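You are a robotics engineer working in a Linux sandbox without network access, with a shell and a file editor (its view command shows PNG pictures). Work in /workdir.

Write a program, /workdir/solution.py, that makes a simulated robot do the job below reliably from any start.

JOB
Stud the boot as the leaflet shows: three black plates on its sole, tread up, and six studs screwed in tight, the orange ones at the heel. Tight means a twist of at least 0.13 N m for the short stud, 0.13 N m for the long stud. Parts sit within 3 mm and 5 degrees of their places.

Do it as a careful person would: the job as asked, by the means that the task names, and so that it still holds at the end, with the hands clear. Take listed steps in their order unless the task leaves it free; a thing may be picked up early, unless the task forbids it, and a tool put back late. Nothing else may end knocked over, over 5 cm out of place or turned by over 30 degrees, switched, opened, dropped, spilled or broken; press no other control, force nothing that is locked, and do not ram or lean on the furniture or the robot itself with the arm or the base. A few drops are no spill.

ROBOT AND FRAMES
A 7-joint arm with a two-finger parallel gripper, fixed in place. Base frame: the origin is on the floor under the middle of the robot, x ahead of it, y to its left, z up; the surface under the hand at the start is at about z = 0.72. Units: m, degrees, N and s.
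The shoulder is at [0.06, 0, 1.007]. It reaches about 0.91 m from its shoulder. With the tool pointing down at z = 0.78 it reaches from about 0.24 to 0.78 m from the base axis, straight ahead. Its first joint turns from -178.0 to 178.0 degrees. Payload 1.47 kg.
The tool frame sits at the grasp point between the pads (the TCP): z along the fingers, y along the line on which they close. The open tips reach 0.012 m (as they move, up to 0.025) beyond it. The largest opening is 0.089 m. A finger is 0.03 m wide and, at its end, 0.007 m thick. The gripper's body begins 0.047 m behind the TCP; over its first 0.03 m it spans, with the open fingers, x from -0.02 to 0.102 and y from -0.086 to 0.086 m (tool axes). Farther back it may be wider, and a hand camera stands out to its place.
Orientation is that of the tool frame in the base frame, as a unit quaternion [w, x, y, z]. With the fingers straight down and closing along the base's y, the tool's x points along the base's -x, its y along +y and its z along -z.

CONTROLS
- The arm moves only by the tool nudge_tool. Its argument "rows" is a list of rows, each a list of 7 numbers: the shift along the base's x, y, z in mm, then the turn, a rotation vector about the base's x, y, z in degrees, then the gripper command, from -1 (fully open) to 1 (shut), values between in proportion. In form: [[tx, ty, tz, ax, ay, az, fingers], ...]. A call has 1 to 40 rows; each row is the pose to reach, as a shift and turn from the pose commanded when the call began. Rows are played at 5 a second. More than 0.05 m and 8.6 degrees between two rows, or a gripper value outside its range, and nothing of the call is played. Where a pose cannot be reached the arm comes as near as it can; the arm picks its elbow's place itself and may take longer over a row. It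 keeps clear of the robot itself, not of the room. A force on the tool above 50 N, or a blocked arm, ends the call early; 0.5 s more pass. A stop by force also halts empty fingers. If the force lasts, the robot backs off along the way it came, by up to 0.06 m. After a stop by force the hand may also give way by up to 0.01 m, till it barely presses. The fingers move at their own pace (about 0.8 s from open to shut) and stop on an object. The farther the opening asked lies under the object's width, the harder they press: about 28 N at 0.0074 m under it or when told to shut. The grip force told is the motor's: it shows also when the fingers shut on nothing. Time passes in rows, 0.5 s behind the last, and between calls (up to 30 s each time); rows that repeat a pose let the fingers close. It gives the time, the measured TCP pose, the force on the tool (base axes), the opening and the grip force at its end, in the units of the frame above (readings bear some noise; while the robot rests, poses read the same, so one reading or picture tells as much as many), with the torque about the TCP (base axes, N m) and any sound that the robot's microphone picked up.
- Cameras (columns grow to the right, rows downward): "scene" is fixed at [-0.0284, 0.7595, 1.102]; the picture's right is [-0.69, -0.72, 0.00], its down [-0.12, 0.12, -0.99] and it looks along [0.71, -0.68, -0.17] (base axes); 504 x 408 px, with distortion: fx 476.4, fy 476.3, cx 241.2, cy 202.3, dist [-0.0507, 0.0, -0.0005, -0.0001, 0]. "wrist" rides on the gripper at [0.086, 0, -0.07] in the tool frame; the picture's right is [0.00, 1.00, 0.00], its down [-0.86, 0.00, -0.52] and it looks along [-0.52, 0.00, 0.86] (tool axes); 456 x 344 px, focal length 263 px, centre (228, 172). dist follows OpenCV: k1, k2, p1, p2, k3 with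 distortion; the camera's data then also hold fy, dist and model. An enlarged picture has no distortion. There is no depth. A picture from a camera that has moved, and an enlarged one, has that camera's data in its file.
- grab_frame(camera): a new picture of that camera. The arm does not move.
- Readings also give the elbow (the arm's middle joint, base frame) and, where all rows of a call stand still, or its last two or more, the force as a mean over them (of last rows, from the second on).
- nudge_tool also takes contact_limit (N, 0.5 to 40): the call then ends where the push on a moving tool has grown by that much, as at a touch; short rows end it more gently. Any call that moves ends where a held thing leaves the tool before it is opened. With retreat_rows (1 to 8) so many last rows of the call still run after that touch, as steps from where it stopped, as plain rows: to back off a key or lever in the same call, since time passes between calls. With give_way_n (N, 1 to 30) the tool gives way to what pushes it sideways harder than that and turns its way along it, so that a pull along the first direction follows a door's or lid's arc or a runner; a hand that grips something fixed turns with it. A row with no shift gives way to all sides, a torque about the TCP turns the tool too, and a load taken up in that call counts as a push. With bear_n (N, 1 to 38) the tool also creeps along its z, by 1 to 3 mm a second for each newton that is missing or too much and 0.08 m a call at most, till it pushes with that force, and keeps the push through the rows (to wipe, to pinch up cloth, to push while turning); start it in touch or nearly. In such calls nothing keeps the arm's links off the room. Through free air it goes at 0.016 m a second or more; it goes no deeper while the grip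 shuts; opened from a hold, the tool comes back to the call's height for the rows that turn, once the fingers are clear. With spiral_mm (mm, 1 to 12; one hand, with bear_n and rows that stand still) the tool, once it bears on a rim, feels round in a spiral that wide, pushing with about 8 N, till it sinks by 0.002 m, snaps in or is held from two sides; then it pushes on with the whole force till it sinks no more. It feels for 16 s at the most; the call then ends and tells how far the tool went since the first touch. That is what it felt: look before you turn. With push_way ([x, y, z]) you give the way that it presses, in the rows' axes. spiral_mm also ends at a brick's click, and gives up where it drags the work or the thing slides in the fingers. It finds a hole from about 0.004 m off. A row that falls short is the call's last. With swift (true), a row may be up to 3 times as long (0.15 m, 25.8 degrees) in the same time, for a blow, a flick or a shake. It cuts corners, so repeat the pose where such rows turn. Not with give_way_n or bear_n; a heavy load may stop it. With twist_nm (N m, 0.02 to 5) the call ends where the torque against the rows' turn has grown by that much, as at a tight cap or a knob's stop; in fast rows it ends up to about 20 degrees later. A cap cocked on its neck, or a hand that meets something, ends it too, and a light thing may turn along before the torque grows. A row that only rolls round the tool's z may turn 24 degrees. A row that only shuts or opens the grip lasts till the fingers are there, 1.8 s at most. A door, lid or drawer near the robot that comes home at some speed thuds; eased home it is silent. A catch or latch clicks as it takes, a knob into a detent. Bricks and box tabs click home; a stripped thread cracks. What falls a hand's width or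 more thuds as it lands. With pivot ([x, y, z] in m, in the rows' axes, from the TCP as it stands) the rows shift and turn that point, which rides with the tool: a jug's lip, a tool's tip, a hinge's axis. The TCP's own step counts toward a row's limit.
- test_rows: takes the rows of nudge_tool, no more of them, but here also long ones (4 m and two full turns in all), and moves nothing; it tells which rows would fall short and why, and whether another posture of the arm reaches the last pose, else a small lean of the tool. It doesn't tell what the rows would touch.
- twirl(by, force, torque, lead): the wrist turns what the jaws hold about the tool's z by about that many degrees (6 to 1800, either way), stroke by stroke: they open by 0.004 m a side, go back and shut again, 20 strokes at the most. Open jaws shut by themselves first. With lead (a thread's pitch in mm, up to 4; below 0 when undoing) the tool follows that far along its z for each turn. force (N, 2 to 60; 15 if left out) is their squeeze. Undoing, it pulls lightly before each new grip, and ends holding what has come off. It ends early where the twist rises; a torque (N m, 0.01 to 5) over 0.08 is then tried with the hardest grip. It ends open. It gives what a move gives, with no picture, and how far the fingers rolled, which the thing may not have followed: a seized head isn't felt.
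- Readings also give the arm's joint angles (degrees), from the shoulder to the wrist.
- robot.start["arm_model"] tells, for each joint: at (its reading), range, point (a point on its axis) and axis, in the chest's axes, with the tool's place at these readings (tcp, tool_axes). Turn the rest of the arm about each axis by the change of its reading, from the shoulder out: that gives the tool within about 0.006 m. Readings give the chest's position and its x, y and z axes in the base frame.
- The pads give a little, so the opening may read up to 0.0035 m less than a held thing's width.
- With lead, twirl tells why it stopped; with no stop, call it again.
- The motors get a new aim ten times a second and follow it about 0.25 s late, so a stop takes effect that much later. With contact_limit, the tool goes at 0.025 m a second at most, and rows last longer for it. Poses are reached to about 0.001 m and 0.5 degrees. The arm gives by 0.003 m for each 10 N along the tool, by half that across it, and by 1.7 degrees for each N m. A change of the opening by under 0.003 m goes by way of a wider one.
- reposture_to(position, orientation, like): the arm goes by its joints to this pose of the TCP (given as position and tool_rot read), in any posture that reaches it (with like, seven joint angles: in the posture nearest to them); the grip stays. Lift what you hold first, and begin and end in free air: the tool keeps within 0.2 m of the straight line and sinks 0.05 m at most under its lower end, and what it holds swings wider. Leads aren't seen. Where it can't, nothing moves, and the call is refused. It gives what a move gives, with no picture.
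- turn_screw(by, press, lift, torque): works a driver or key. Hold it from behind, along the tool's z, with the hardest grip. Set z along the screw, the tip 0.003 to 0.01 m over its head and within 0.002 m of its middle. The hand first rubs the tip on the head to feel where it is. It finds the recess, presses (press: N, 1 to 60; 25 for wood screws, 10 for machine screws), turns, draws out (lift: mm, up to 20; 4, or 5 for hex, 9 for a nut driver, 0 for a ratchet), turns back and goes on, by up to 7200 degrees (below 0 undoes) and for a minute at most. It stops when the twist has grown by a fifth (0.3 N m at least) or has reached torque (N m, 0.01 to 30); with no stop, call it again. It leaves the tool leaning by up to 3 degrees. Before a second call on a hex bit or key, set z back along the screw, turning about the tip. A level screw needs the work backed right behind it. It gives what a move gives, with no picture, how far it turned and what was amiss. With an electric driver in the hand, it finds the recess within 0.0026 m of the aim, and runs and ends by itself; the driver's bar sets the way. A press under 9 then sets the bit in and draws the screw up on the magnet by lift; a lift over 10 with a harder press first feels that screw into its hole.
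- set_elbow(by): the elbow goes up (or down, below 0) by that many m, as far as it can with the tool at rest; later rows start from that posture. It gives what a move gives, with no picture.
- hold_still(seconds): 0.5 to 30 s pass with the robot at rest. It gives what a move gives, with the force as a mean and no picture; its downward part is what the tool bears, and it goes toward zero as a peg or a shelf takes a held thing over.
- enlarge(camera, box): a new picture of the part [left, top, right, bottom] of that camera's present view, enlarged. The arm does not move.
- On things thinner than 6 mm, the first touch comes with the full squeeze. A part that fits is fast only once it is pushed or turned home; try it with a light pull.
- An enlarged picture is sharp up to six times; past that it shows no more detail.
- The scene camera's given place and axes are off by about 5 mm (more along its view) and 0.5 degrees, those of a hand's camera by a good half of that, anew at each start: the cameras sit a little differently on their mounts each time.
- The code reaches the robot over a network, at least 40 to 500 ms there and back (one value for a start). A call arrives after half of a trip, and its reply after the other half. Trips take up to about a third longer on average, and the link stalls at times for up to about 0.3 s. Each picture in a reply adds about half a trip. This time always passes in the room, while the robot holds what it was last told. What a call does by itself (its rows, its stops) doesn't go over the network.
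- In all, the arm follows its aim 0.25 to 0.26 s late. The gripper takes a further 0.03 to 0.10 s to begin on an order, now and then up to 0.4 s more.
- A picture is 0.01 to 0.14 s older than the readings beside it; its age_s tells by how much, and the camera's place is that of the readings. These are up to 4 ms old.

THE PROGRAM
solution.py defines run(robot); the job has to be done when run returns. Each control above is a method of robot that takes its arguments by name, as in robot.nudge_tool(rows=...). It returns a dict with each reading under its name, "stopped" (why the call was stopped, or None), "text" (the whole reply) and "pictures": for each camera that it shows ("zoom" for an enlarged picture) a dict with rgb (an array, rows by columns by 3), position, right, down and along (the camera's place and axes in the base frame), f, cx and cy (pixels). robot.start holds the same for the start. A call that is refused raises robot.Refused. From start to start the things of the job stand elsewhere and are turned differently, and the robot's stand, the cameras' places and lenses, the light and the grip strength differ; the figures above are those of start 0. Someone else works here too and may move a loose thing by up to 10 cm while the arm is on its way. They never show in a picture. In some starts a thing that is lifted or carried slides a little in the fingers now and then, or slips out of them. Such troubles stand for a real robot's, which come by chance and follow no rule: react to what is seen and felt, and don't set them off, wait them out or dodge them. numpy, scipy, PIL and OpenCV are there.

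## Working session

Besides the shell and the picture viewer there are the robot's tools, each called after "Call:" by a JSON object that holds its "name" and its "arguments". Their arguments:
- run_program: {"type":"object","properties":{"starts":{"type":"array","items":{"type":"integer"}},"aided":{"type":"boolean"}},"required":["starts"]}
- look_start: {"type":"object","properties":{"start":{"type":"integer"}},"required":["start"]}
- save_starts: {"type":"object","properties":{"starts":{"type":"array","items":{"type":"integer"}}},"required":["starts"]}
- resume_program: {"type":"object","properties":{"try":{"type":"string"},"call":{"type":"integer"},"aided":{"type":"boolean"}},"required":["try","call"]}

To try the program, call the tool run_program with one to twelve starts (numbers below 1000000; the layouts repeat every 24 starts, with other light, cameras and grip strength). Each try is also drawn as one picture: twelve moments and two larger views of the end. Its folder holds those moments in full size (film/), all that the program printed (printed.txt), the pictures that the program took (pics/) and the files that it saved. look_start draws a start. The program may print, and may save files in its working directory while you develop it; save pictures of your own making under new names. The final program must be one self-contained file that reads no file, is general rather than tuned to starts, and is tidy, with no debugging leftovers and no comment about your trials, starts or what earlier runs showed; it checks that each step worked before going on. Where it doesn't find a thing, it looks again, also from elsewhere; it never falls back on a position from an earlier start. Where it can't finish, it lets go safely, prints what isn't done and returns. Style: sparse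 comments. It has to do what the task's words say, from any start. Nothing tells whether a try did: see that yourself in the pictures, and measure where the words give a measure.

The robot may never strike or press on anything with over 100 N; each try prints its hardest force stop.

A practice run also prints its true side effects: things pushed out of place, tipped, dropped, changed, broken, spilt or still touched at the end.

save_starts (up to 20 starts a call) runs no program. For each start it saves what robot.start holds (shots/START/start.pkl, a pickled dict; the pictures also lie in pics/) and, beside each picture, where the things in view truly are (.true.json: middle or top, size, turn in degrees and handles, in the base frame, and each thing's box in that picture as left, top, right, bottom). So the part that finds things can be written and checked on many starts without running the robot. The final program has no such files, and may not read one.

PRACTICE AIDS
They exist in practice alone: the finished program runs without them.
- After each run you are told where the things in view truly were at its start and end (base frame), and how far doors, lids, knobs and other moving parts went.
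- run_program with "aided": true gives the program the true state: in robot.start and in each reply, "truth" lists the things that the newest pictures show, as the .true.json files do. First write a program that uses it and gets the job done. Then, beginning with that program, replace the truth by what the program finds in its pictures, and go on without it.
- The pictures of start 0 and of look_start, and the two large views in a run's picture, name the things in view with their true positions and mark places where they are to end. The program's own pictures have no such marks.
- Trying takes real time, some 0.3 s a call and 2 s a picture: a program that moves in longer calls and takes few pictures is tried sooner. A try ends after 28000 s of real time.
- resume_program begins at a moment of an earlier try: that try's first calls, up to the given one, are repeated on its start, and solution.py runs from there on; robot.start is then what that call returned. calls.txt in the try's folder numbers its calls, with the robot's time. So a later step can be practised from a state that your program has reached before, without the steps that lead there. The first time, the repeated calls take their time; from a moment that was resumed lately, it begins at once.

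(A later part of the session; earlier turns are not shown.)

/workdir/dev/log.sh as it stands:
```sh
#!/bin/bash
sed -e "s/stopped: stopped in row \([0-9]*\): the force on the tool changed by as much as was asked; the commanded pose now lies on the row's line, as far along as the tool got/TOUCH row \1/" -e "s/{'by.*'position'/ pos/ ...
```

Call:
{"name": "run_program", "arguments": {"starts": [24,26,28,29,31,33,34,36,37,38,43,46], "aided": true}}

```text
start 24: the program ran to its end; ended at 1596 s after 877 calls; force stops 0; side effects: none; picture: runs/022_start24/film.png
truly, at the start (base frame, m): toe plate middle [0.58, 0.21, 0.746], turned -2.0 degrees; heel plate middle [0.66, 0.216, 0.746], turned 3.0 degrees; ball plate middle [0.74, 0.208, 0.746], turned 0.0 degrees; short stud middle [0.512, -0.214, 0.742], turned 7.0 degrees; short stud middle [0.667, -0.24, 0.748], turned -73.0 degrees; short stud middle [0.672, -0.339, 0.739], turned 170.0 degrees; short stud middle [0.718, -0.338, 0.739], turned 10.0 degrees; long stud middle [0.522, -0.342, 0.745], turned -147.0 degrees; long stud middle [0.717, -0.195, 0.74], turned 178.0 degrees; boot on its last middle [0.655, -0.03, 0.818], turned -90.0 degrees
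truly, at the end (base frame, m): toe plate middle [0.653, -0.098, 0.902], turned -90.0 degrees; heel plate middle [0.655, 0.072, 0.902], turned -90.0 degrees; ball plate middle [0.662, 0.131, 0.736], turned 125.0 degrees; short stud middle [0.512, -0.214, 0.742], turned 7.0 degrees; short stud middle [0.667, -0.24, 0.748], turned -73.0 degrees; short stud middle [0.672, -0.339, 0.739], turned 170.0 degrees; short stud middle [0.718, -0.338, 0.739], turned 10.0 degrees; long stud middle [0.522, -0.342, 0.745], turned -147.0 degrees; long stud middle [0.717, -0.195, 0.74], turned 178.0 degrees; boot on its last middle [0.655, -0.03, 0.818], turned -90.0 degrees; boot stud work board middle [0.655, -0.03, 0.731], turned -90.0 degrees
Trouble: the heel plate slipped out
Trouble: the heel plate slipped out
Trouble: the ball plate slipped out
Trouble: the ball plate slipped out
Trouble: the ball plate could not be lined up
Trouble: the ball plate could not be lined up
Trouble: the ball plate could not be lined up
Trouble: no ball plate can be gripped
Trouble: no ball plate can be gripped
Trouble: the toe plate slipped out
Trouble: the toe plate slipped out
Done: heel plate.
Not done: ball plate.
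Done: toe plate.
Not done: stud 1 of the heel plate.
Not done: stud 2 of the heel plate.
Not done: stud 1 of the ball plate.
Not done: stud 2 of the ball plate.
Not done: stud 1 of the toe plate.
Not done: stud 2 of the toe plate.

start 26: the program ran to its end; ended at 1167 s after 657 calls; force stops 0; side effects: none; picture: runs/022_start26/film.png
truly, at the start (base frame, m): toe plate middle [0.58, 0.36, 0.746], turned -2.0 degrees; heel plate middle [0.66, 0.365, 0.746], turned 3.0 degrees; short stud middle [0.525, -0.026, 0.742], turned 123.0 degrees; short stud middle [0.667, -0.09, 0.748], turned -73.0 degrees; short stud middle [0.667, -0.152, 0.748], turned -56.0 degrees; short stud middle [0.693, -0.211, 0.742], turned -37.0 degrees; long stud middle [0.461, -0.119, 0.729], turned 86.0 degrees; long stud middle [0.741, -0.056, 0.745], turned 71.0 degrees
truly, at the end (base frame, m): toe plate middle [0.55, 0.21, 0.742], turned -87.0 degrees; heel plate middle [0.655, 0.222, 0.902], turned -90.0 degrees; ball plate middle [0.789, 0.287, 0.736], turned -14.0 degrees; short stud middle [0.525, -0.026, 0.742], turned 123.0 degrees; short stud middle [0.667, -0.09, 0.748], turned -73.0 degrees; short stud middle [0.667, -0.152, 0.748], turned -56.0 degrees; short stud middle [0.693, -0.211, 0.742], turned -37.0 degrees; long stud middle [0.461, -0.119, 0.729], turned 86.0 degrees; long stud middle [0.741, -0.056, 0.745], turned 71.0 degrees; boot on its last middle [0.655, 0.12, 0.818], turned -90.0 degrees; boot stud work board middle [0.655, 0.12, 0.731], turned -90.0 degrees
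Trouble: the heel plate slipped out
Trouble: the heel plate slipped out
Trouble: the ball plate slipped out
Trouble: the ball plate slipped out
Trouble: no ball plate can be gripped
Trouble: no ball plate can be gripped
Trouble: no ball plate can be gripped
Trouble: no ball plate can be gripped
Trouble: no ball plate can be gripped
Trouble: the toe plate slipped out
Trouble: no toe plate was found
Trouble: no toe plate was found
Trouble: the toe plate slipped out
Trouble: the toe plate could not be lined up
Trouble: the toe plate could not be lined up
Done: heel plate.
Not done: ball plate.
Not done: toe plate.
Not done: stud 1 of the heel plate.
Not done: stud 2 of the heel plate.
Not done: stud 1 of the ball plate.
Not done: stud 2 of the ball plate.
Not done: stud 1 of the toe plate.
Not done: stud 2 of the toe plate.

start 28: the program ran to its end; ended at 1851 s after 627 calls; force stops 0; side effects: none; picture: runs/022_start28/film.png
truly, at the start (base frame, m): toe plate middle [0.53, 0.26, 0.746], turned -2.0 degrees; heel plate middle [0.61, 0.265, 0.746], turned 3.0 degrees; ball plate middle [0.69, 0.258, 0.746], turned 0.0 degrees; short stud middle [0.569, -0.154, 0.739], turned -98.0 degrees; short stud middle [0.628, -0.159, 0.742], turned 56.0 degrees; short stud middle [0.617, -0.252, 0.748], turned -56.0 degrees; short stud middle [0.669, -0.292, 0.742], turned 28.0 degrees; long stud middle [0.576, -0.311, 0.745], turned -45.0 degrees; long stud middle [0.772, -0.223, 0.729], turned 172.0 degrees; boot on its last middle [0.605, 0.02, 0.818], turned -90.0 degrees; boot stud work board middle [0.605, 0.02, 0.731], turned -90.0 degrees
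truly, at the end (base frame, m): toe plate middle [0.603, -0.048, 0.902], turned -90.0 degrees; heel plate middle [0.662, 0.281, 0.742], turned 4.0 degrees; ball plate middle [0.705, 0.198, 0.736], turned -29.0 degrees; short stud middle [0.569, -0.154, 0.739], turned -98.0 degrees; short stud middle [0.628, -0.159, 0.742], turned 56.0 degrees; short stud middle [0.617, -0.252, 0.748], turned -56.0 degrees; short stud middle [0.669, -0.292, 0.742], turned 28.0 degrees; long stud middle [0.576, -0.311, 0.745], turned -45.0 degrees; long stud middle [0.772, -0.223, 0.729], turned 172.0 degrees; boot on its last middle [0.605, 0.02, 0.818], turned -90.0 degrees; boot stud work board middle [0.605, 0.02, 0.731], turned -90.0 degrees
Trouble: the heel plate slipped out
Trouble: the heel plate slipped out
Trouble: no heel plate was found
Trouble: no heel plate was found
Trouble: no heel plate was found
Trouble: no heel plate was found
Trouble: the hand met something on its way in
Trouble: the hand met something on its way in
Trouble: the ball plate slipped out
Trouble: there is no clear way
Trouble: there is no clear way
Trouble: there is no clear way
Trouble: there is no clear way
Trouble: there is no clear way
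Trouble: there is no clear way
Trouble: there is no clear way
Trouble: there is no clear way
Trouble: the toe plate slipped out
Trouble: the toe plate slipped out
Not done: heel plate.
Not done: ball plate.
Done: toe plate.
Not done: stud 1 of the heel plate.
Not done: stud 2 of the heel plate.
Not done: stud 1 of the ball plate.
Not done: stud 2 of the ball plate.
Not done: stud 1 of the toe plate.
Not done: stud 2 of the toe plate.

start 29: the program ran to its end; ended at 1179 s after 539 calls; force stops 0; side effects: none; picture: runs/022_start29/film.png
truly, at the start (base frame, m): toe plate middle [0.53, 0.21, 0.746], turned -2.0 degrees; heel plate middle [0.61, 0.215, 0.746], turned 3.0 degrees; ball plate middle [0.69, 0.208, 0.746], turned 0.0 degrees; short stud middle [0.555, -0.24, 0.748], turned -90.0 degrees; short stud middle [0.617, -0.24, 0.748], turned -73.0 degrees; short stud middle [0.656, -0.36, 0.742], turned 2.0 degrees; short stud middle [0.779, -0.259, 0.731], turned -29.0 degrees; long stud middle [0.594, -0.343, 0.745], turned -144.0 degrees; long stud middle [0.722, -0.191, 0.745], turned -84.0 degrees; boot on its last middle [0.605, -0.03, 0.818], turned -90.0 degrees
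truly, at the end (base frame, m): toe plate middle [0.603, -0.098, 0.902], turned -90.0 degrees; heel plate middle [0.605, 0.072, 0.902], turned -90.0 degrees; ball plate middle [0.605, -0.048, 0.902], turned 90.0 degrees; short stud middle [0.555, -0.24, 0.748], turned -90.0 degrees; short stud middle [0.617, -0.24, 0.748], turned -73.0 degrees; short stud middle [0.656, -0.36, 0.742], turned 2.0 degrees; short stud middle [0.779, -0.259, 0.731], turned -29.0 degrees; long stud middle [0.594, -0.343, 0.745], turned -144.0 degrees; long stud middle [0.722, -0.191, 0.745], turned -84.0 degrees; boot on its last middle [0.605, -0.03, 0.818], turned -90.0 degrees; boot stud work board middle [0.605, -0.03, 0.731], turned -90.0 degrees
Trouble: the heel plate slipped out
Trouble: the heel plate could not be lined up
Trouble: the heel plate could not be lined up
Trouble: the heel plate slipped out
Trouble: the ball plate slipped out
Trouble: the ball plate slipped out
Trouble: the toe plate slipped out
Trouble: the toe plate slipped out
Done: heel plate.
Done: ball plate.
Done: toe plate.
Not done: stud 1 of the heel plate.
Not done: stud 2 of the heel plate.
Not done: stud 1 of the ball plate.
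Not done: stud 2 of the ball plate.
Not done: stud 1 of the toe plate.
Not done: stud 2 of the toe plate.

start 31: the program ran to its end; ended at 627 s after 388 calls; force stops 0; side effects: none; picture: runs/022_start31/film.png
truly, at the start (base frame, m): toe plate middle [0.53, 0.21, 0.746], turned -2.0 degrees; heel plate middle [0.61, 0.215, 0.746], turned 3.0 degrees; ball plate middle [0.69, 0.208, 0.746], turned 0.0 degrees; short stud middle [0.5, -0.204, 0.742], turned 105.0 degrees; short stud middle [0.617, -0.24, 0.748], turned -73.0 degrees; short stud middle [0.596, -0.356, 0.742], turned 76.0 degrees; short stud middle [0.667, -0.34, 0.739], turned -170.0 degrees; long stud middle [0.488, -0.329, 0.745], turned 110.0 degrees; long stud middle [0.718, -0.221, 0.745], turned 142.0 degrees; boot on its last middle [0.605, -0.03, 0.818], turned -90.0 degrees
truly, at the end (base frame, m): toe plate middle [0.603, -0.099, 0.902], turned -90.0 degrees; heel plate middle [0.605, 0.073, 0.902], turned -90.0 degrees; ball plate middle [0.605, -0.048, 0.902], turned -90.0 degrees; short stud middle [0.5, -0.204, 0.742], turned 105.0 degrees; short stud middle [0.617, -0.24, 0.748], turned -73.0 degrees; short stud middle [0.596, -0.356, 0.742], turned 76.0 degrees; short stud middle [0.667, -0.34, 0.739], turned -170.0 degrees; long stud middle [0.488, -0.329, 0.745], turned 110.0 degrees; long stud middle [0.718, -0.221, 0.745], turned 142.0 degrees; boot on its last middle [0.605, -0.03, 0.818], turned -90.0 degrees; boot stud work board middle [0.605, -0.03, 0.731], turned -90.0 degrees
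Trouble: the heel plate slipped out
Trouble: the heel plate slipped out
Trouble: the ball plate slipped out
Trouble: the ball plate slipped out
Trouble: the toe plate slipped out
Trouble: the toe plate slipped out
Done: heel plate.
Done: ball plate.
Done: toe plate.
Not done: stud 1 of the heel plate.
Not done: stud 2 of the heel plate.
Not done: stud 1 of the ball plate.
Not done: stud 2 of the ball plate.
Not done: stud 1 of the toe plate.
Not done: stud 2 of the toe plate.

start 33: the program ran to its end; ended at 632 s after 383 calls; force stops 0; side effects: none; picture: runs/022_start33/film.png
truly, at the start (base frame, m): toe plate middle [0.53, 0.46, 0.746], turned -2.0 degrees; heel plate middle [0.61, 0.465, 0.746], turned 3.0 degrees; ball plate middle [0.69, 0.458, 0.746], turned 0.0 degrees; short stud middle [0.568, 0.048, 0.739], turned -20.0 degrees; short stud middle [0.611, 0.058, 0.742], turned -86.0 degrees; short stud middle [0.617, -0.052, 0.748], turned -56.0 degrees; short stud middle [0.68, -0.085, 0.742], turned 28.0 degrees; long stud middle [0.483, -0.045, 0.745], turned 96.0 degrees; long stud middle [0.729, 0.021, 0.745], turned 24.0 degrees; boot on its last middle [0.605, 0.22, 0.818], turned -90.0 degrees
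truly, at the end (base frame, m): toe plate middle [0.603, 0.152, 0.902], turned 90.0 degrees; heel plate middle [0.605, 0.322, 0.902], turned -90.0 degrees; ball plate middle [0.605, 0.202, 0.902], turned -90.0 degrees; short stud middle [0.568, 0.048, 0.739], turned -20.0 degrees; short stud middle [0.611, 0.058, 0.742], turned -86.0 degrees; short stud middle [0.617, -0.052, 0.748], turned -56.0 degrees; short stud middle [0.68, -0.085, 0.742], turned 28.0 degrees; long stud middle [0.483, -0.045, 0.745], turned 96.0 degrees; long stud middle [0.729, 0.021, 0.745], turned 24.0 degrees; boot on its last middle [0.605, 0.22, 0.818], turned -90.0 degrees; boot stud work board middle [0.605, 0.22, 0.731], turned -90.0 degrees
Trouble: the heel plate slipped out
Trouble: the heel plate slipped out
Trouble: the ball plate slipped out
Trouble: the ball plate slipped out
Trouble: the toe plate slipped out
Trouble: the toe plate slipped out
Done: heel plate.
Done: ball plate.
Done: toe plate.
Not done: stud 1 of the heel plate.
Not done: stud 2 of the heel plate.
Not done: stud 1 of the ball plate.
Not done: stud 2 of the ball plate.
Not done: stud 1 of the toe plate.
Not done: stud 2 of the toe plate.

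start 34: the program ran to its end; ended at 2331 s after 1180 calls; force stops 0; side effects: none; picture: runs/022_start34/film.png
truly, at the start (base frame, m): toe plate middle [0.53, 0.46, 0.746], turned -2.0 degrees; heel plate middle [0.61, 0.465, 0.746], turned 3.0 degrees; ball plate middle [0.69, 0.458, 0.746], turned 0.0 degrees; short stud middle [0.449, 0.064, 0.731], turned -49.0 degrees; short stud middle [0.602, 0.048, 0.739], turned 9.0 degrees; short stud middle [0.592, -0.088, 0.739], turned 170.0 degrees; short stud middle [0.679, -0.052, 0.748], turned -39.0 degrees; long stud middle [0.466, -0.063, 0.745], turned 121.0 degrees; long stud middle [0.68, 0.045, 0.745], turned 125.0 degrees; boot on its last middle [0.605, 0.22, 0.818], turned -90.0 degrees
truly, at the end (base frame, m): toe plate middle [0.593, 0.223, 0.912], turned -157.0 degrees; heel plate middle [0.605, 0.322, 0.902], turned -90.0 degrees; ball plate middle [0.605, 0.202, 0.902], turned 91.0 degrees; short stud middle [0.449, 0.064, 0.731], turned -49.0 degrees; short stud middle [0.602, 0.048, 0.739], turned 9.0 degrees; short stud middle [0.592, -0.088, 0.739], turned 170.0 degrees; short stud middle [0.679, -0.052, 0.748], turned -39.0 degrees; long stud middle [0.466, -0.063, 0.745], turned 121.0 degrees; long stud middle [0.68, 0.045, 0.745], turned 125.0 degrees; boot on its last middle [0.605, 0.22, 0.818], turned -90.0 degrees; boot stud work board middle [0.605, 0.22, 0.731], turned -90.0 degrees
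Trouble: the heel plate slipped out
Trouble: the heel plate slipped out
Trouble: the ball plate slipped out
Trouble: the ball plate slipped out
Trouble: the toe plate slipped out
Trouble: the toe plate slipped out
Trouble: the toe plate could not be lined up
Trouble: the toe plate could not be lined up
Trouble: the toe plate could not be lined up
Trouble: the toe plate could not be lined up
Trouble: the toe plate could not be lined up
Done: heel plate.
Done: ball plate.
Not done: toe plate.
Not done: stud 1 of the heel plate.
Not done: stud 2 of the heel plate.
Not done: stud 1 of the ball plate.
Not done: stud 2 of the ball plate.
Not done: stud 1 of the toe plate.
Not done: stud 2 of the toe plate.

start 36: the program ran to its end; ended at 659 s after 415 calls; force stops 0; side effects: none; picture: runs/022_start36/film.png
truly, at the start (base frame, m): toe plate middle [0.53, 0.36, 0.746], turned -2.0 degrees; heel plate middle [0.61, 0.366, 0.746], turned 3.0 degrees; ball plate middle [0.69, 0.358, 0.746], turned 0.0 degrees; short stud middle [0.465, -0.133, 0.742], turned -136.0 degrees; short stud middle [0.615, -0.05, 0.742], turned 88.0 degrees; short stud middle [0.561, -0.189, 0.739], turned 97.0 degrees; short stud middle [0.709, -0.196, 0.742], turned 85.0 degrees; long stud middle [0.501, -0.187, 0.745], turned -33.0 degrees; long stud middle [0.659, -0.047, 0.74], turned 95.0 degrees; boot on its last middle [0.605, 0.12, 0.818], turned -90.0 degrees
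truly, at the end (base frame, m): toe plate middle [0.602, 0.051, 0.902], turned -90.0 degrees; heel plate middle [0.605, 0.222, 0.902], turned -90.0 degrees; ball plate middle [0.605, 0.102, 0.902], turned 90.0 degrees; short stud middle [0.465, -0.133, 0.742], turned -136.0 degrees; short stud middle [0.615, -0.05, 0.742], turned 88.0 degrees; short stud middle [0.561, -0.189, 0.739], turned 97.0 degrees; short stud middle [0.709, -0.196, 0.742], turned 85.0 degrees; long stud middle [0.501, -0.187, 0.745], turned -33.0 degrees; long stud middle [0.659, -0.047, 0.74], turned 95.0 degrees; boot on its last middle [0.605, 0.12, 0.818], turned -90.0 degrees; boot stud work board middle [0.605, 0.12, 0.731], turned -90.0 degrees
Trouble: the heel plate slipped out
Trouble: the heel plate slipped out
Trouble: the ball plate slipped out
Trouble: the ball plate slipped out
Trouble: the toe plate slipped out
Trouble: the toe plate slipped out
Done: heel plate.
Done: ball plate.
Done: toe plate.
Not done: stud 1 of the heel plate.
Not done: stud 2 of the heel plate.
Not done: stud 1 of the ball plate.
Not done: stud 2 of the ball plate.
Not done: stud 1 of the toe plate.
Not done: stud 2 of the toe plate.

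start 37: the program ran to its end; ended at 774 s after 397 calls; force stops 0; side effects: none; picture: runs/022_start37/film.png
truly, at the start (base frame, m): toe plate middle [0.53, 0.26, 0.746], turned -2.0 degrees; heel plate middle [0.61, 0.265, 0.746], turned 3.0 degrees; ball plate middle [0.69, 0.258, 0.746], turned 0.0 degrees; short stud middle [0.518, -0.212, 0.739], turned -92.0 degrees; short stud middle [0.617, -0.19, 0.748], turned -73.0 degrees; short stud middle [0.672, -0.349, 0.731], turned 34.0 degrees; short stud middle [0.736, -0.332, 0.731], turned -51.0 degrees; long stud middle [0.596, -0.385, 0.729], turned 11.0 degrees; long stud middle [0.804, -0.157, 0.729], turned 100.0 degrees; boot on its last middle [0.605, 0.02, 0.818], turned -90.0 degrees
truly, at the end (base frame, m): toe plate middle [0.603, -0.049, 0.902], turned -90.0 degrees; heel plate middle [0.605, 0.123, 0.902], turned -90.0 degrees; ball plate middle [0.729, 0.061, 0.736], turned -86.0 degrees; short stud middle [0.518, -0.212, 0.739], turned -92.0 degrees; short stud middle [0.617, -0.19, 0.748], turned -73.0 degrees; short stud middle [0.672, -0.349, 0.731], turned 34.0 degrees; short stud middle [0.736, -0.332, 0.731], turned -51.0 degrees; long stud middle [0.596, -0.385, 0.729], turned 11.0 degrees; long stud middle [0.804, -0.157, 0.729], turned 100.0 degrees; boot on its last middle [0.605, 0.02, 0.818], turned -90.0 degrees; boot stud work board middle [0.605, 0.02, 0.731], turned -90.0 degrees
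Trouble: the heel plate slipped out
Trouble: the heel plate slipped out
Trouble: the ball plate slipped out
Trouble: no ball plate can be gripped
Trouble: no ball plate can be gripped
Trouble: no ball plate can be gripped
Trouble: no ball plate can be gripped
Trouble: no ball plate can be gripped
Trouble: the toe plate slipped out
Trouble: the toe plate slipped out
Done: heel plate.
Not done: ball plate.
Done: toe plate.
Not done: stud 1 of the heel plate.
Not done: stud 2 of the heel plate.
Not done: stud 1 of the ball plate.
Not done: stud 2 of the ball plate.
Not done: stud 1 of the toe plate.
Not done: stud 2 of the toe plate.

start 38: the program ran to its end; ended at 959 s after 521 calls; force stops 0; side effects: none; picture: runs/022_start38/film.png
truly, at the start (base frame, m): toe plate middle [0.53, 0.46, 0.746], turned -2.0 degrees; heel plate middle [0.61, 0.466, 0.746], turned 3.0 degrees; ball plate middle [0.69, 0.458, 0.746], turned 0.0 degrees; short stud middle [0.522, 0.002, 0.742], turned -94.0 degrees; short stud middle [0.647, 0.047, 0.739], turned 169.0 degrees; short stud middle [0.632, -0.155, 0.731], turned 89.0 degrees; short stud middle [0.739, -0.112, 0.742], turned 129.0 degrees; long stud middle [0.562, -0.139, 0.734], turned -139.0 degrees; long stud middle [0.732, 0.012, 0.745], turned -113.0 degrees; boot on its last middle [0.605, 0.22, 0.818], turned -90.0 degrees; boot stud work board middle [0.605, 0.22, 0.731], turned -90.0 degrees
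truly, at the end (base frame, m): toe plate middle [0.655, 0.354, 0.749], turned 21.0 degrees; heel plate middle [0.605, 0.322, 0.902], turned -90.0 degrees; ball plate middle [0.742, 0.498, 0.736], turned -178.0 degrees; short stud middle [0.522, 0.002, 0.742], turned -94.0 degrees; short stud middle [0.647, 0.047, 0.739], turned 169.0 degrees; short stud middle [0.632, -0.155, 0.731], turned 89.0 degrees; short stud middle [0.739, -0.112, 0.742], turned 129.0 degrees; long stud middle [0.562, -0.139, 0.734], turned -139.0 degrees; long stud middle [0.732, 0.012, 0.745], turned -113.0 degrees; boot on its last middle [0.605, 0.22, 0.818], turned -90.0 degrees; boot stud work board middle [0.605, 0.22, 0.731], turned -90.0 degrees
Trouble: the heel plate slipped out
Trouble: the heel plate slipped out
Trouble: the heel plate slipped out
Trouble: the ball plate slipped out
Trouble: the ball plate slipped out
Trouble: no ball plate can be gripped
Trouble: no ball plate can be gripped
Trouble: no ball plate can be gripped
Trouble: no ball plate can be gripped
Trouble: no ball plate can be gripped
Trouble: the toe plate slipped out
Trouble: no toe plate was found
Trouble: no toe plate was found
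Trouble: no toe plate was found
Trouble: no toe plate was found
Done: heel plate.
Not done: ball plate.
Not done: toe plate.
Not done: stud 1 of the heel plate.
Not done: stud 2 of the heel plate.
Not done: stud 1 of the ball plate.
Not done: stud 2 of the ball plate.
Not done: stud 1 of the toe plate.
Not done: stud 2 of the toe plate.

start 43: the program ran to its end; ended at 760 s after 490 calls; force stops 0; side effects: none; picture: runs/022_start43/film.png
truly, at the start (base frame, m): toe plate middle [0.53, 0.46, 0.746], turned -2.0 degrees; heel plate middle [0.61, 0.466, 0.746], turned 3.0 degrees; ball plate middle [0.69, 0.458, 0.746], turned 0.0 degrees; short stud middle [0.555, 0.01, 0.748], turned -90.0 degrees; short stud middle [0.617, 0.044, 0.742], turned -167.0 degrees; short stud middle [0.655, -0.088, 0.739], turned 12.0 degrees; short stud middle [0.777, -0.062, 0.731], turned 35.0 degrees; long stud middle [0.592, -0.13, 0.734], turned -149.0 degrees; long stud middle [0.747, 0.06, 0.745], turned 141.0 degrees; boot on its last middle [0.605, 0.22, 0.818], turned -90.0 degrees
truly, at the end (base frame, m): toe plate middle [0.603, 0.151, 0.902], turned 90.0 degrees; heel plate middle [0.605, 0.322, 0.902], turned -90.0 degrees; ball plate middle [0.605, 0.202, 0.902], turned -90.0 degrees; short stud middle [0.555, 0.01, 0.748], turned -90.0 degrees; short stud middle [0.655, -0.088, 0.739], turned 12.0 degrees; short stud middle [0.777, -0.062, 0.731], turned 35.0 degrees; long stud middle [0.592, -0.13, 0.734], turned -149.0 degrees; long stud middle [0.747, 0.06, 0.745], turned 141.0 degrees; boot on its last middle [0.605, 0.22, 0.818], turned -90.0 degrees; boot stud work board middle [0.605, 0.22, 0.731], turned -90.0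 degrees
Trouble: the heel plate slipped out
Trouble: the heel plate slipped out
Trouble: the ball plate slipped out
Trouble: the ball plate slipped out
Trouble: the ball plate slipped out
Trouble: the ball plate slipped out
Trouble: the fingers did not close on the ball plate
Trouble: the toe plate slipped out
Trouble: the toe plate slipped out
Done: heel plate.
Done: ball plate.
Done: toe plate.
Not done: stud 1 of the heel plate.
Not done: stud 2 of the heel plate.
Not done: stud 1 of the ball plate.
Not done: stud 2 of the ball plate.
Not done: stud 1 of the toe plate.
Not done: stud 2 of the toe plate.

start 46: the program ran to its end; ended at 793 s after 455 calls; force stops 0; side effects: none; picture: runs/022_start46/film.png
truly, at the start (base frame, m): toe plate middle [0.53, 0.26, 0.746], turned -2.0 degrees; heel plate middle [0.61, 0.265, 0.746], turned 3.0 degrees; ball plate middle [0.69, 0.258, 0.746], turned 0.0 degrees; short stud middle [0.541, -0.15, 0.742], turned -83.0 degrees; short stud middle [0.617, -0.19, 0.748], turned -73.0 degrees; short stud middle [0.609, -0.29, 0.742], turned -70.0 degrees; short stud middle [0.689, -0.293, 0.742], turned 63.0 degrees; long stud middle [0.544, -0.297, 0.74], turned 88.0 degrees; long stud middle [0.766, -0.176, 0.734], turned -108.0 degrees
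truly, at the end (base frame, m): toe plate middle [0.603, -0.048, 0.902], turned 90.0 degrees; heel plate middle [0.605, 0.122, 0.902], turned -90.0 degrees; ball plate middle [0.683, 0.058, 0.746], turned -30.0 degrees; short stud middle [0.541, -0.15, 0.742], turned -83.0 degrees; short stud middle [0.617, -0.19, 0.748], turned -73.0 degrees; short stud middle [0.609, -0.29, 0.742], turned -70.0 degrees; short stud middle [0.689, -0.293, 0.742], turned 63.0 degrees; long stud middle [0.544, -0.297, 0.74], turned 88.0 degrees; long stud middle [0.766, -0.176, 0.734], turned -108.0 degrees; boot on its last middle [0.605, 0.02, 0.818], turned -90.0 degrees; boot stud work board middle [0.605, 0.02, 0.731], turned -90.0 degrees
Trouble: the heel plate slipped out
Trouble: the heel plate slipped out
Trouble: the ball plate slipped out
Trouble: the ball plate slipped out
Trouble: no ball plate was found
Trouble: no ball plate can be gripped
Trouble: no ball plate was found
Trouble: no ball plate was found
Trouble: the toe plate slipped out
Trouble: the toe plate slipped out
Done: heel plate.
Not done: ball plate.
Done: toe plate.
Not done: stud 1 of the heel plate.
Not done: stud 2 of the heel plate.
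Not done: stud 1 of the ball plate.
Not done: stud 2 of the ball plate.
Not done: stud 1 of the toe plate.
Not done: stud 2 of the toe plate.
```

```bash
cd /workdir; for d in runs/022_start*; do echo "== $d"; bash dev/log.sh $d | grep -E "DROP|RESULT|shove|lay_down" | cut -c1-170 | head -24; done
```

```text
== runs/022_start24
[ 74 #17] DROP heel plate 0.27 from [ 19. 219. 168.] to [([39, 214, 24], 154, 162.0)]
[ 113 #23] carry lay_down [-225.5 323.9 27.5] 38 [ 47. 16. 1. 136. -77. 35. -49.]
[ 122 #24] carry lay_down [-225.8 324. 27.3] 38 [ 47. 16. 1. 136. -77. 35. -49.]
[ 177 #32] carry lay_down [-233.6 319.9 36. ] 70 [ 69. 49. 0. 136. 68. -72. 5.]
[ 185 #33] carry lay_down [-232.6 320. 34.1] 70 [ 69. 50. 0. 136. 68. -72. 5.]
[ 243 #40] DROP heel plate 0.44 from [-113. 277. 199.] to [([-113, 279, 28], 21, -88.0)]
[ 366 #62] RESULT heel plate True 7 0 328
[ 396 #64] DROP ball plate 0.09 from [ 96. 236. 140.] to [([101, 241, 25], 27, 3.0)]
[ 438 #69] DROP ball plate 0.5 from [ 30. 165. 269.] to [([10, 165, 16], 180, 135.0)]
[ 444 #72] shove ball plate t168 [ 8.7 165.8 24.4] [-41.6 171.7 58. ] [ 2.4 171.6 58. ] 45 [ 31. 50. 1. 74. -38. 85. 135.]
[ 483 #76] shove ball plate t168 [ 9.2 166. 24.5] [-43. 171.1 62. ] [ 1. 171.1 62. ] 45 [ 30. 32. 2. 105. -56. 60. 129.]
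[ 523 #80] shove ball plate t166 [ 8.7 166. 25.7] [-41.6 171.9 59.6] [ 2.4 171.9 59.6] 45 [ 31. 50. 1. 74. -38. 85. 135.]
[ 567 #84] shove ball plate t168 [ 9. 165.6 24.6] [-41.2 171.5 57.8] [ 2.8 171.4 57.8] 45 [ 31. 50. 1. 74. -38. 85. 135.]
[ 610 #88] shove ball plate t168 [ 9.2 165.9 24.3] [-43.1 171. 61.6] [ 0.9 171. 61.6] 45 [ 30. 32. 2. 105. -56. 60. 129.]
[ 650 #92] shove ball plate t168 [ 8.6 165.7 24.7] [-43.7 169.9 62.7] [ 0.3 169.9 62.7] 45 [ 27. 25. 2. 117. -68. 48. 127.]
[ 687 #96] shove ball plate t167 [ 8.9 165.7 25.6] [-41.4 171.6 59.5] [ 2.6 171.5 59.5] 45 [ 31. 50. 1. 74. -38. 85. 135.]
[ 730 #100] shove ball plate t168 [ 9.2 165.8 24.6] [-41.1 171.7 57.9] [ 2.9 171.6 57.9] 45 [ 31. 50. 1. 74. -38. 85. 135.]
[ 771 #104] shove ball plate t167 [ 9.2 166.2 25. ] [-43. 171.3 62.5] [ 1. 171.2 62.5] 45 [ 30. 32. 2. 105. -56. 60. 129.]
[ 812 #108] shove ball plate t168 [ 8.6 166.4 24.7] [-45.1 171.5 61. ] [ -1.1 171.5 61. ] 45 [ 30. 32. 2. 106. -56. 60. 129.]
[ 852 #112] shove ball plate t169 [ 9.2 165.8 24. ] [ 45.2 208.7 43.8] [ 14. 177.7 43.8] 45 [ 29. 60. 0. 58. -44. 80. 120.]
[ 892 #116] shove ball plate t169 [ 7.9 165.5 24.1] [ 32. 217.3 44. ] [ 10. 179.2 44. ] 45 [ 29. 48. 1. 80. -52. 64. 119.]
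[ 930 #120] shove ball plate t167 [ 7. 165.6 25. ] [-43.3 171.5 58.4] [ 0.7 171.4 58.4] 45 [ 31. 49. 1. 75. -38. 85. 135.]
[ 968 #124] shove ball plate t168 [ 6.8 165.9 24.5] [-45.5 171. 61.6] [ -1.5 171. 61.6] 45 [ 30. 32. 2. 106. -56. 60. 129.]
[ 1008 #128] shove ball plate t168 [ 6.7 166. 24.2] [-43.6 171.8 57.6] [ 0.4 171.8 57.6] 45 [ 31. 50. 1. 75. -38. 85. 135.]
== runs/022_start26
[ 84 #17] DROP heel plate 0.4 from [ 21. 208. 211.] to [([26, 208, 22], 16, -24.0)]
[ 161 #26] carry lay_down [-209.9 172.9 24.3] 61 [ 54. 58. 0. 71. -32. 104. 152.]
[ 167 #27] carry lay_down [-210. 173.5 24.1] 62 [ 54. 59. 0. 69. -33. 106. 152.]
[ 205 #30] DROP heel plate 0.09 from [-200. 168. 105.] to [([-208, 176, 5], 0, -94.0)]
[ 261 #39] RESULT heel plate True 6 0 219
[ 292 #41] DROP ball plate 0.05 from [ 93. 259. 114.] to [([99, 262, 25], 31, 0.0)]
[ 331 #46] DROP ball plate 0.37 from [ 95. 193. 272.] to [([133, 168, 16], 0, -14.0)]
[ 363 #61] RESULT ball plate False 24 0 102
[ 397 #63] DROP toe plate 0.58 from [-72. 144. 299.] to [([-105, 214, 20], 163, 34.0)]
[ 415 #67] shove toe plate t161 [-105. 213.6 21. ] [-63.4 213.7 50.3] [-107.4 213.6 50.3] 0 [ 33. 41. 0. 84. -0. 55. -56.]
[ 446 #68] shove toe plate t93 [-145.7 194.8 41.9] [-129.8 194.8 62.4] [-173.8 194.7 62.4] 0 [ 34. 26. 0. 105. 0. 49. -56.]
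[ 484 #72] shove toe plate t180 [-108.8 212.7 15. ] [-65.7 193.8 41.7] [-108.2 205. 41.7] 15 [ 35. 49. 0. 69. -10. 73. 145.]
[ 531 #75] carry lay_down [-231.2 307.5 42.6] 70 [ 64. 49. 0. 131. 35. -70. 0.]
[ 542 #76] carry lay_down [-231. 307.4 42.5] 70 [ 64. 49. 0. 131. 34. -70. 0.]
[ 762 #124] DROP toe plate 0.68 from [-39. 95. 255.] to [([-105, 90, 22], 170, -87.0)]
[ 1157 #188] RESULT toe plate False 23 0 794
== runs/022_start28
[ 106 #17] DROP heel plate 0.02 from [ 6. 248. 100.] to [([7, 243, 26], 0, 4.0)]
[ 1289 #204] RESULT heel plate False 24 0 1237
[ 1545 #232] DROP ball plate 0.57 from [ 98. 180. 288.] to [([100, 178, 16], 0, -29.0)]
[ 1643 #236] RESULT ball plate False 22 1 354
[ 1678 #238] DROP toe plate 0.47 from [-84. 188. 277.] to [([-80, 200, 24], 9, -30.0)]
[ 1724 #244] carry lay_down [-208.3 242.6 28.5] 16 [ 40. 19. 0. 123. -7. 53. -15.]
[ 1731 #245] carry lay_down [-208.3 242.7 28.5] 16 [ 40. 19. 0. 123. -7. 53. -15.]
[ 1777 #248] DROP toe plate 0.0 from [-206. 242. 76.] to [([-206, 240, 5], 0, -30.0)]
[ 1846 #256] RESULT toe plate True 6 0 203
== runs/022_start29
[ 104 #17] DROP heel plate 0.68 from [ 32. 209. 269.] to [([12, 213, 25], 13, -31.0)]
[ 692 #113] DROP heel plate 0.1 from [ 23. 233. 124.] to [([23, 235, 25], 14, -32.0)]
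[ 759 #121] RESULT heel plate True 13 0 708
[ 797 #123] DROP ball plate 0.32 from [108. 171. 191.] to [([110, 169, 16], 0, -10.0)]
[ 853 #128] DROP ball plate 0.38 from [ 83. 296. 226.] to [([84, 298, 22], 7, 1.0)]
[ 923 #135] RESULT ball plate True 5 0 164
[ 964 #137] DROP toe plate 0.59 from [-50. 134. 266.] to [([-95, 193, 22], 10, -63.0)]
[ 1018 #141] DROP toe plate 0.37 from [-99. 200. 285.] to [([-71, 168, 16], 0, -40.0)]
[ 1028 #143] shove toe plate t0 [-70.4 167.3 15. ] [-18.5 202. 42.8] [-56.6 180. 42.8] 45 [ 31. 54. -0. 66. -29. 95. 143.]
[ 1079 #145] shove toe plate t0 [-96.5 160.3 15. ] [-44. 178.5 42.6] [-86.5 167.2 42.6] 45 [ 29. 61. -0. 55. -22. 104. 151.]
[ 1174 #150] RESULT toe plate True 5 0 251
== runs/022_start31
[ 81 #17] DROP heel plate 0.1 from [ 12. 252. 132.] to [([12, 248, 26], 0, 1.0)]
[ 119 #23] DROP heel plate 0.24 from [ 31. 260. 180.] to [([37, 258, 20], 13, 1.0)]
[ 177 #31] RESULT heel plate True 5 0 138
[ 210 #33] DROP ball plate 0.97 from [ 4. -10. 247.] to [([9, -8, 188], 19, 86.0)]
[ 279 #48] DROP ball plate 0.09 from [ 7. -8. 246.] to [([7, -9, 188], 20, 86.0)]
[ 353 #65] RESULT ball plate True 5 0 176
[ 384 #67] DROP toe plate 0.96 from [ -4. -47. 245.] to [([-2, -47, 192], 4, 85.0)]
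[ 433 #75] DROP toe plate 0.49 from [ -1. -58. 252.] to [([-2, -61, 186], 11, 1.0)]
[ 453 #81] shove toe plate t0 [ -1. -63.6 181. ] [ 14.2 -119.9 204.4] [ 2.7 -77.4 204.4] 0 [-15. 21. 0. 88. 0. 71. -30.]
[ 621 #108] RESULT toe plate True 5 0 268
== runs/022_start33
[ 85 #17] DROP heel plate 0.04 from [ 7. 238. 109.] to [([7, 243, 26], 0, 0.0)]
[ 126 #23] DROP heel plate 0.3 from [ 20. 217. 189.] to [([25, 221, 24], 19, -17.0)]
[ 173 #29] carry lay_down [-213. 250.3 26. ] 37 [ 64. 58. 0. 61. -23. 91. 145.]
[ 179 #30] carry lay_down [-212.9 250.3 26. ] 37 [ 64. 58. 0. 61. -23. 91. 145.]
[ 222 #35] RESULT heel plate True 6 0 178
[ 252 #37] DROP ball plate 0.18 from [ 99. 267. 188.] to [([92, 273, 24], 11, 2.0)]
[ 259 #40] shove ball plate t12 [ 93.2 272.3 24. ] [129.7 238.1 58.5] [ 98.5 269.2 58.5] 30 [ 36. 66. 1. 48. -18. 39. 32.]
[ 289 #41] shove ball plate t14 [ 83.9 281. 25.1] [111.7 236.4 61.9] [ 89.7 274.5 61.9] 30 [ 36. 60. 1. 58. -20. 35. 35.]
[ 316 #42] shove ball plate t95 [ 82.3 342. 31. ] [103. 314.4 63.8] [ 71.8 345.4 63.8] 45 [ 41. 67. 2. 50. -46. 28. 60.]
[ 348 #46] shove ball plate t10 [ 85.5 280.2 22.7] [107.1 234.7 56.5] [ 85. 272.8 56.5] 45 [ 42. 65. 1. 51. -53. 50. 88.]
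[ 411 #49] DROP ball plate 0.88 from [ 24. 26. 272.] to [([31, 31, 184], 5, -76.0)]
[ 489 #68] RESULT ball plate True 5 0 267
[ 518 #70] DROP toe plate 0.12 from [-64. 250. 155.] to [([-55, 254, 23], 23, 3.0)]
[ 525 #72] shove toe plate t23 [-54.8 253.3 22.2] [-62.8 194.9 52.3] [-51.5 237.5 52.3] 15 [ 44. 35. 1. 95. -20. 44. 73.]
[ 581 #75] DROP toe plate 0.02 from [-42. 287. 102.] to [([-42, 278, 16], 0, 2.0)]
[ 628 #81] RESULT toe plate True 5 0 139
== runs/022_start34
[ 79 #17] DROP heel plate 0.41 from [ 19. 210. 221.] to [([22, 211, 22], 19, -27.0)]
[ 123 #23] carry lay_down [-214.7 248.1 25.8] 47 [ 69. 58. 0. 65. -35. 91. 139.]
[ 128 #24] carry lay_down [-214.7 248.3 25.8] 48 [ 69. 59. 0. 64. -35. 92. 139.]
[ 168 #27] DROP heel plate 0.32 from [-139. 230. 166.] to [([-137, 232, 15], 0, -73.0)]
[ 214 #35] RESULT heel plate True 6 0 174
[ 244 #37] DROP ball plate 0.17 from [ 99. 266. 181.] to [([93, 271, 24], 12, 3.0)]
[ 251 #40] shove ball plate t13 [ 92.7 269.9 24.7] [129.6 235.2 59.9] [ 98.5 266.3 59.9] 30 [ 36. 65. 1. 49. -18. 38. 32.]
[ 283 #41] shove ball plate t15 [ 89.3 274.4 25.9] [104.9 222.7 62.9] [ 93.6 265.2 62.9] 30 [ 37. 59. 1. 57. -29. 42. 56.]
[ 315 #45] shove ball plate t12 [ 90. 273.9 23.9] [111.6 228.2 58.6] [ 89.6 266.3 58.6] 45 [ 42. 65. 1. 52. -53. 49. 88.]
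[ 346 #46] shove ball plate t8 [ 87.8 285.5 20.4] [120. 255.5 52.1] [ 88.9 286.6 52.1] 30 [ 37. 68. 1. 45. -18. 40. 34.]
[ 389 #51] shove ball plate t10 [ 65.9 293.4 22.8] [ 81.6 241.4 56.9] [ 70.2 283.9 56.9] 30 [ 40. 58. 1. 60. -31. 42. 60.]
[ 445 #54] DROP ball plate 0.1 from [ 75. 273. 137.] to [([72, 272, 23], 12, 3.0)]
[ 451 #57] shove ball plate t13 [ 70.8 271.2 24.7] [ 86.4 219.5 61.1] [ 75.1 262. 61.1] 30 [ 38. 55. 1. 66. -31. 39. 59.]
[ 488 #59] shove ball plate t10 [ 69.8 282.3 20.7] [ 98.2 236.4 55.7] [ 76.3 274.5 55.7] 30 [ 36. 57. 1. 64. -22. 33. 38.]
[ 556 #64] RESULT ball plate True 5 0 342
[ 584 #66] DROP toe plate 0.01 from [-74. 240. 99.] to [([-74, 241, 25], 0, -2.0)]
[ 625 #70] DROP toe plate 0.87 from [-14. 1. 262.] to [([-12, 3, 191], 9, -157.0)]
[ 633 #74] shove toe plate t95 [-141.6 259.5 41.5] [-122.7 254.5 61.5] [-165.2 265.9 61.5] 0 [ 48. 40. 0. 82. 0. 58. -27.]
[ 676 #80] shove toe plate t95 [-141.6 263.8 41.9] [-122.4 268.9 62.5] [-165. 257.5 62.5] 0 [ 49. 42. 0. 78. 0. 59. 124.]
[ 721 #85] shove toe plate t95 [-141.4 255.2 41.2] [-122.3 260.4 61.5] [-164.8 249. 61.5] 0 [ 49. 41. 0. 81. 0. 58. -56.]
[ 767 #91] shove toe plate t94 [-141.4 262.9 42. ] [-122.6 257.8 61.9] [-165.1 269.2 61.9] 0 [ 49. 41. 0. 81. 0. 58. 154.]
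[ 814 #96] shove toe plate t95 [-141.4 262.4 42.2] [-120.5 241.5 61.4] [-151.6 272.6 61.4] 0 [47. 38. 0. 85. 0. 56. 2.]
[ 854 #101] shove toe plate t95 [-141.8 259.5 41.8] [-120.6 280.6 62.8] [-151.8 249.6 62.8] 0 [50. 45. 0. 74. 0. 61. 95.]
[ 896 #106] shove toe plate t94 [-141.3 261.8 41.8] [-120.3 225.4 68. ] [-142.3 263.5 68. ] 0 [46. 36. 0. 89. 0. 56. 16.]
== runs/022_start36
[ 83 #17] DROP heel plate 0.01 from [ 6. 245. 96.] to [([6, 246, 26], 0, 0.0)]
[ 122 #23] DROP heel plate 0.26 from [ 19. 223. 167.] to [([9, 231, 26], 0, -12.0)]
[ 174 #31] RESULT heel plate True 5 0 132
[ 208 #33] DROP ball plate 0.11 from [ 99. 214. 131.] to [([103, 219, 24], 25, -2.0)]
[ 254 #38] DROP ball plate 0.03 from [104. 220. 109.] to [([91, 220, 26], 0, -1.0)]
[ 306 #45] RESULT ball plate True 5 0 132
[ 333 #47] DROP toe plate 0.13 from [-59. 249. 160.] to [([-28, 253, 16], 0, -2.0)]
[ 340 #49] shove toe plate t0 [-27.5 252.4 15. ] [ -7.6 312.9 41.7] [-19. 270.4 41.7] 15 [39. 43. -0. 86. 3. 36. -9.]
[ 368 #50] shove toe plate t0 [-42. 222.8 15. ] [-62.7 168. 42.7] [-51.3 210.5 42.7] 45 [ 40. 23. 2. 125. -85. 37. 130.]
[ 394 #51] shove toe plate t1 [-31.5 260.8 15. ] [-31.5 203.4 38.4] [-31.5 247.4 38.4] 0 [34. 38. 0. 91. -0. 51. 34.]
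[ 453 #54] DROP toe plate 0.48 from [ 30. 151. 252.] to [([73, 209, 25], 17, 111.0)]
[ 459 #56] shove toe plate t17 [ 74.5 209. 23.4] [117.6 252.1 57.5] [ 86.4 221. 57.5] 15 [ 28. 60. -0. 53. 6. 53. -20.]
[ 493 #57] shove toe plate t13 [ 64.7 192.8 20.4] [119.2 177.8 46.5] [ 76.7 189.2 46.5] 30 [ 30. 56. 2. 64. -36. 50. 82.]
[ 520 #58] shove toe plate t18 [ 30.1 207.9 21.4] [ 90.7 191.7 46.2] [ 48.2 203.1 46.2] 15 [ 29. 53. 1. 67. -14. 50. 53.]
[ 548 #59] shove toe plate t12 [ -8.7 204.6 20.5] [ 52.8 204.5 47.9] [ 8.8 204.5 47.9] 15 [ 31. 44. 1. 82. -13. 41. 40.]
[ 575 #60] shove toe plate t0 [-47.6 200.6 15. ] [-16.2 255.1 38.3] [-38.2 217. 38.3] 0 [ 35. 45. -0. 79. 0. 57. -55.]
[ 655 #65] RESULT toe plate True 5 0 349
== runs/022_start37
[ 97 #17] DROP heel plate 0.86 from [ 11. 134. 255.] to [([58, 169, 16], 180, -72.0)]
[ 104 #21] shove heel plate t180 [ 57.4 168.8 15. ] [104.7 161.4 42.6] [ 62.2 172.7 42.6] 45 [ 29. 63. 0. 52. -44. 82. 118.]
[ 170 #24] carry lay_down [-204.9 300.6 24.5] 60 [ 22. 25. -0. 131. 83. 60. -153.]
[ 180 #25] carry lay_down [-205.1 300.8 24.5] 60 [ 22. 25. -0. 131. 83. 60. -153.]
[ 236 #28] DROP heel plate 0.03 from [-208. 329. 84.] to [([-202, 281, 5], 0, 110.0)]
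[ 296 #36] RESULT heel plate True 6 0 247
[ 334 #38] DROP ball plate 0.82 from [ 49. 29. 246.] to [([124, 41, 16], 180, -86.0)]
[ 525 #87] RESULT ball plate False 22 1 229
[ 563 #89] DROP toe plate 0.97 from [ -2. -53. 244.] to [([-1, -61, 189], 20, -87.0)]
[ 661 #108] DROP toe plate 0.7 from [ -5. -63. 247.] to [([-4, -62, 189], 21, -88.0)]
[ 770 #129] RESULT toe plate True 5 0 245
== runs/022_start38
[ 84 #17] DROP heel plate 0.25 from [ 17. 224. 172.] to [([21, 228, 25], 18, -16.0)]
[ 129 #23] carry lay_down [-210.2 241.6 25.9] 35 [ 61. 61. -0. 54. -16. 96. 154.]
[ 173 #29] DROP heel plate 0.42 from [-78. 211. 202.] to [([-71, 206, 36], 2, -90.0)]
[ 299 #47] carry lay_down [-209.9 241.7 22. ] 7 [ 55. 36. 0. 97. -5. 52. -32.]
[ 302 #48] carry lay_down [-209.9 241.9 22. ] 7 [ 55. 36. 0. 97. -5. 52. -32.]
[ 349 #53] RESULT heel plate True 8 0 306
[ 382 #55] DROP ball plate 0.1 from [-64. 251. 146.] to []
[ 424 #60] DROP ball plate 0.32 from [104. 271. 269.] to [([137, 278, 16], 180, -178.0)]
[ 474 #75] RESULT ball plate False 24 0 125
[ 474 #75] shove toe plate t28 [-59.3 244.3 24. ] [-90. 191.2 55.2] [-68. 229.3 55.2] 0 [43. 37. 0. 89. -0. 54. 59.]
[ 507 #76] shove toe plate t17 [-47.1 257.2 20.7] [-55.3 198.9 48.8] [-43.9 241.4 48.8] 15 [ 45. 40. 1. 88. -19. 46. 73.]
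[ 536 #77] shove toe plate t0 [-43.9 267.7 15. ] [-44. 210.7 38.4] [-43.9 254.7 38.4] 0 [42. 50. 0. 70. -0. 60. 42.]
[ 592 #80] DROP toe plate 0.59 from [ 48. 130. 251.] to [([50, 134, 29], 16, 21.0)]
[ 955 #164] RESULT toe plate False 22 1 481
== runs/022_start43
[ 80 #17] DROP heel plate 0.06 from [ 7. 240. 113.] to [([7, 243, 26], 0, 0.0)]
[ 119 #23] DROP heel plate 0.2 from [ 17. 226. 158.] to [([23, 230, 25], 17, -13.0)]
[ 176 #31] RESULT heel plate True 5 0 135
[ 204 #33] DROP ball plate 0.13 from [ 96. 265. 156.] to [([91, 267, 25], 13, 6.0)]
[ 210 #36] shove ball plate t14 [ 90.5 266.7 25.3] [128.2 231.2 61. ] [ 97.1 262.3 61. ] 30 [ 35. 64. 1. 52. -18. 37. 32.]
[ 240 #37] shove ball plate t14 [ 86.9 275.9 25.6] [120.8 244.2 60. ] [ 89.7 275.3 60. ] 30 [ 36. 64. 1. 51. -19. 38. 34.]
[ 267 #38] shove ball plate t14 [ 86.4 276.5 25.7] [102. 224.8 62.5] [ 90.6 267.3 62.5] 30 [ 38. 59. 1. 58. -29. 42. 56.]
[ 294 #39] shove ball plate t89 [ 86.2 340.3 30.8] [106.9 312.5 55.9] [ 75.8 343.6 55.9] 45 [ 41. 69. 2. 49. -46. 28. 60.]
[ 326 #43] shove ball plate t10 [ 86.3 280.3 22.7] [107.5 235.5 56.6] [ 85.5 273.6 56.6] 45 [ 42. 66. 1. 51. -53. 50. 88.]
[ 429 #54] shove ball plate t9 [ 85.8 285.5 22.2] [110.4 255.1 53.6] [ 79.3 286.2 53.6] 45 [ 39. 62. 2. 58. -56. 35. 80.]
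[ 456 #55] shove ball plate t7 [ 67.7 298. 20.1] [ 95.4 253.5 52.2] [ 73.4 291.6 52.2] 30 [ 38. 60. 1. 59. -22. 35. 38.]
[ 491 #57] shove ball plate t0 [ 60.3 302.1 15. ] [ 91.8 272.7 43.2] [ 60.7 303.8 43.2] 30 [ 39. 64. 1. 53. -22. 37. 39.]
[ 548 #60] DROP ball plate 0.42 from [ 56. 315. 342.] to [([49, 320, 16], 0, 9.0)]
[ 626 #71] RESULT ball plate True 11 0 450
[ 660 #73] DROP toe plate 0.42 from [-48. 244. 302.] to [([-41, 251, 16], 0, 1.0)]
[ 666 #75] shove toe plate t0 [-40.5 251.1 15. ] [-39. 193. 43.1] [-39. 237. 43.1] 30 [ 46. 42. 1. 87. -40. 51. 103.]
[ 717 #78] DROP toe plate 0.33 from [-26. 308. 283.] to [([-19, 315, 16], 0, 0.0)]
[ 756 #84] RESULT toe plate True 5 0 130
== runs/022_start46
[ 78 #17] DROP heel plate 0.03 from [ 7. 251. 104.] to [([8, 247, 26], 0, 2.0)]
[ 118 #23] DROP heel plate 0.12 from [ 15. 236. 125.] to [([15, 237, 26], 0, -6.0)]
[ 165 #31] RESULT heel plate True 5 0 126
[ 196 #33] DROP ball plate 0.15 from [100. 206. 139.] to [([104, 208, 24], 24, -4.0)]
[ 243 #38] DROP ball plate 0.74 from [ 83. 44. 243.] to [([78, 38, 26], 17, -30.0)]
[ 538 #116] RESULT ball plate False 23 0 373
[ 568 #118] DROP toe plate 0.16 from [-81. 236. 177.] to [([-78, 239, 26], 0, -2.0)]
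[ 680 #142] DROP toe plate 0.65 from [-40. 116. 265.] to [([-118, 119, 16], 0, -131.0)]
[ 790 #162] RESULT toe plate True 5 0 252
```

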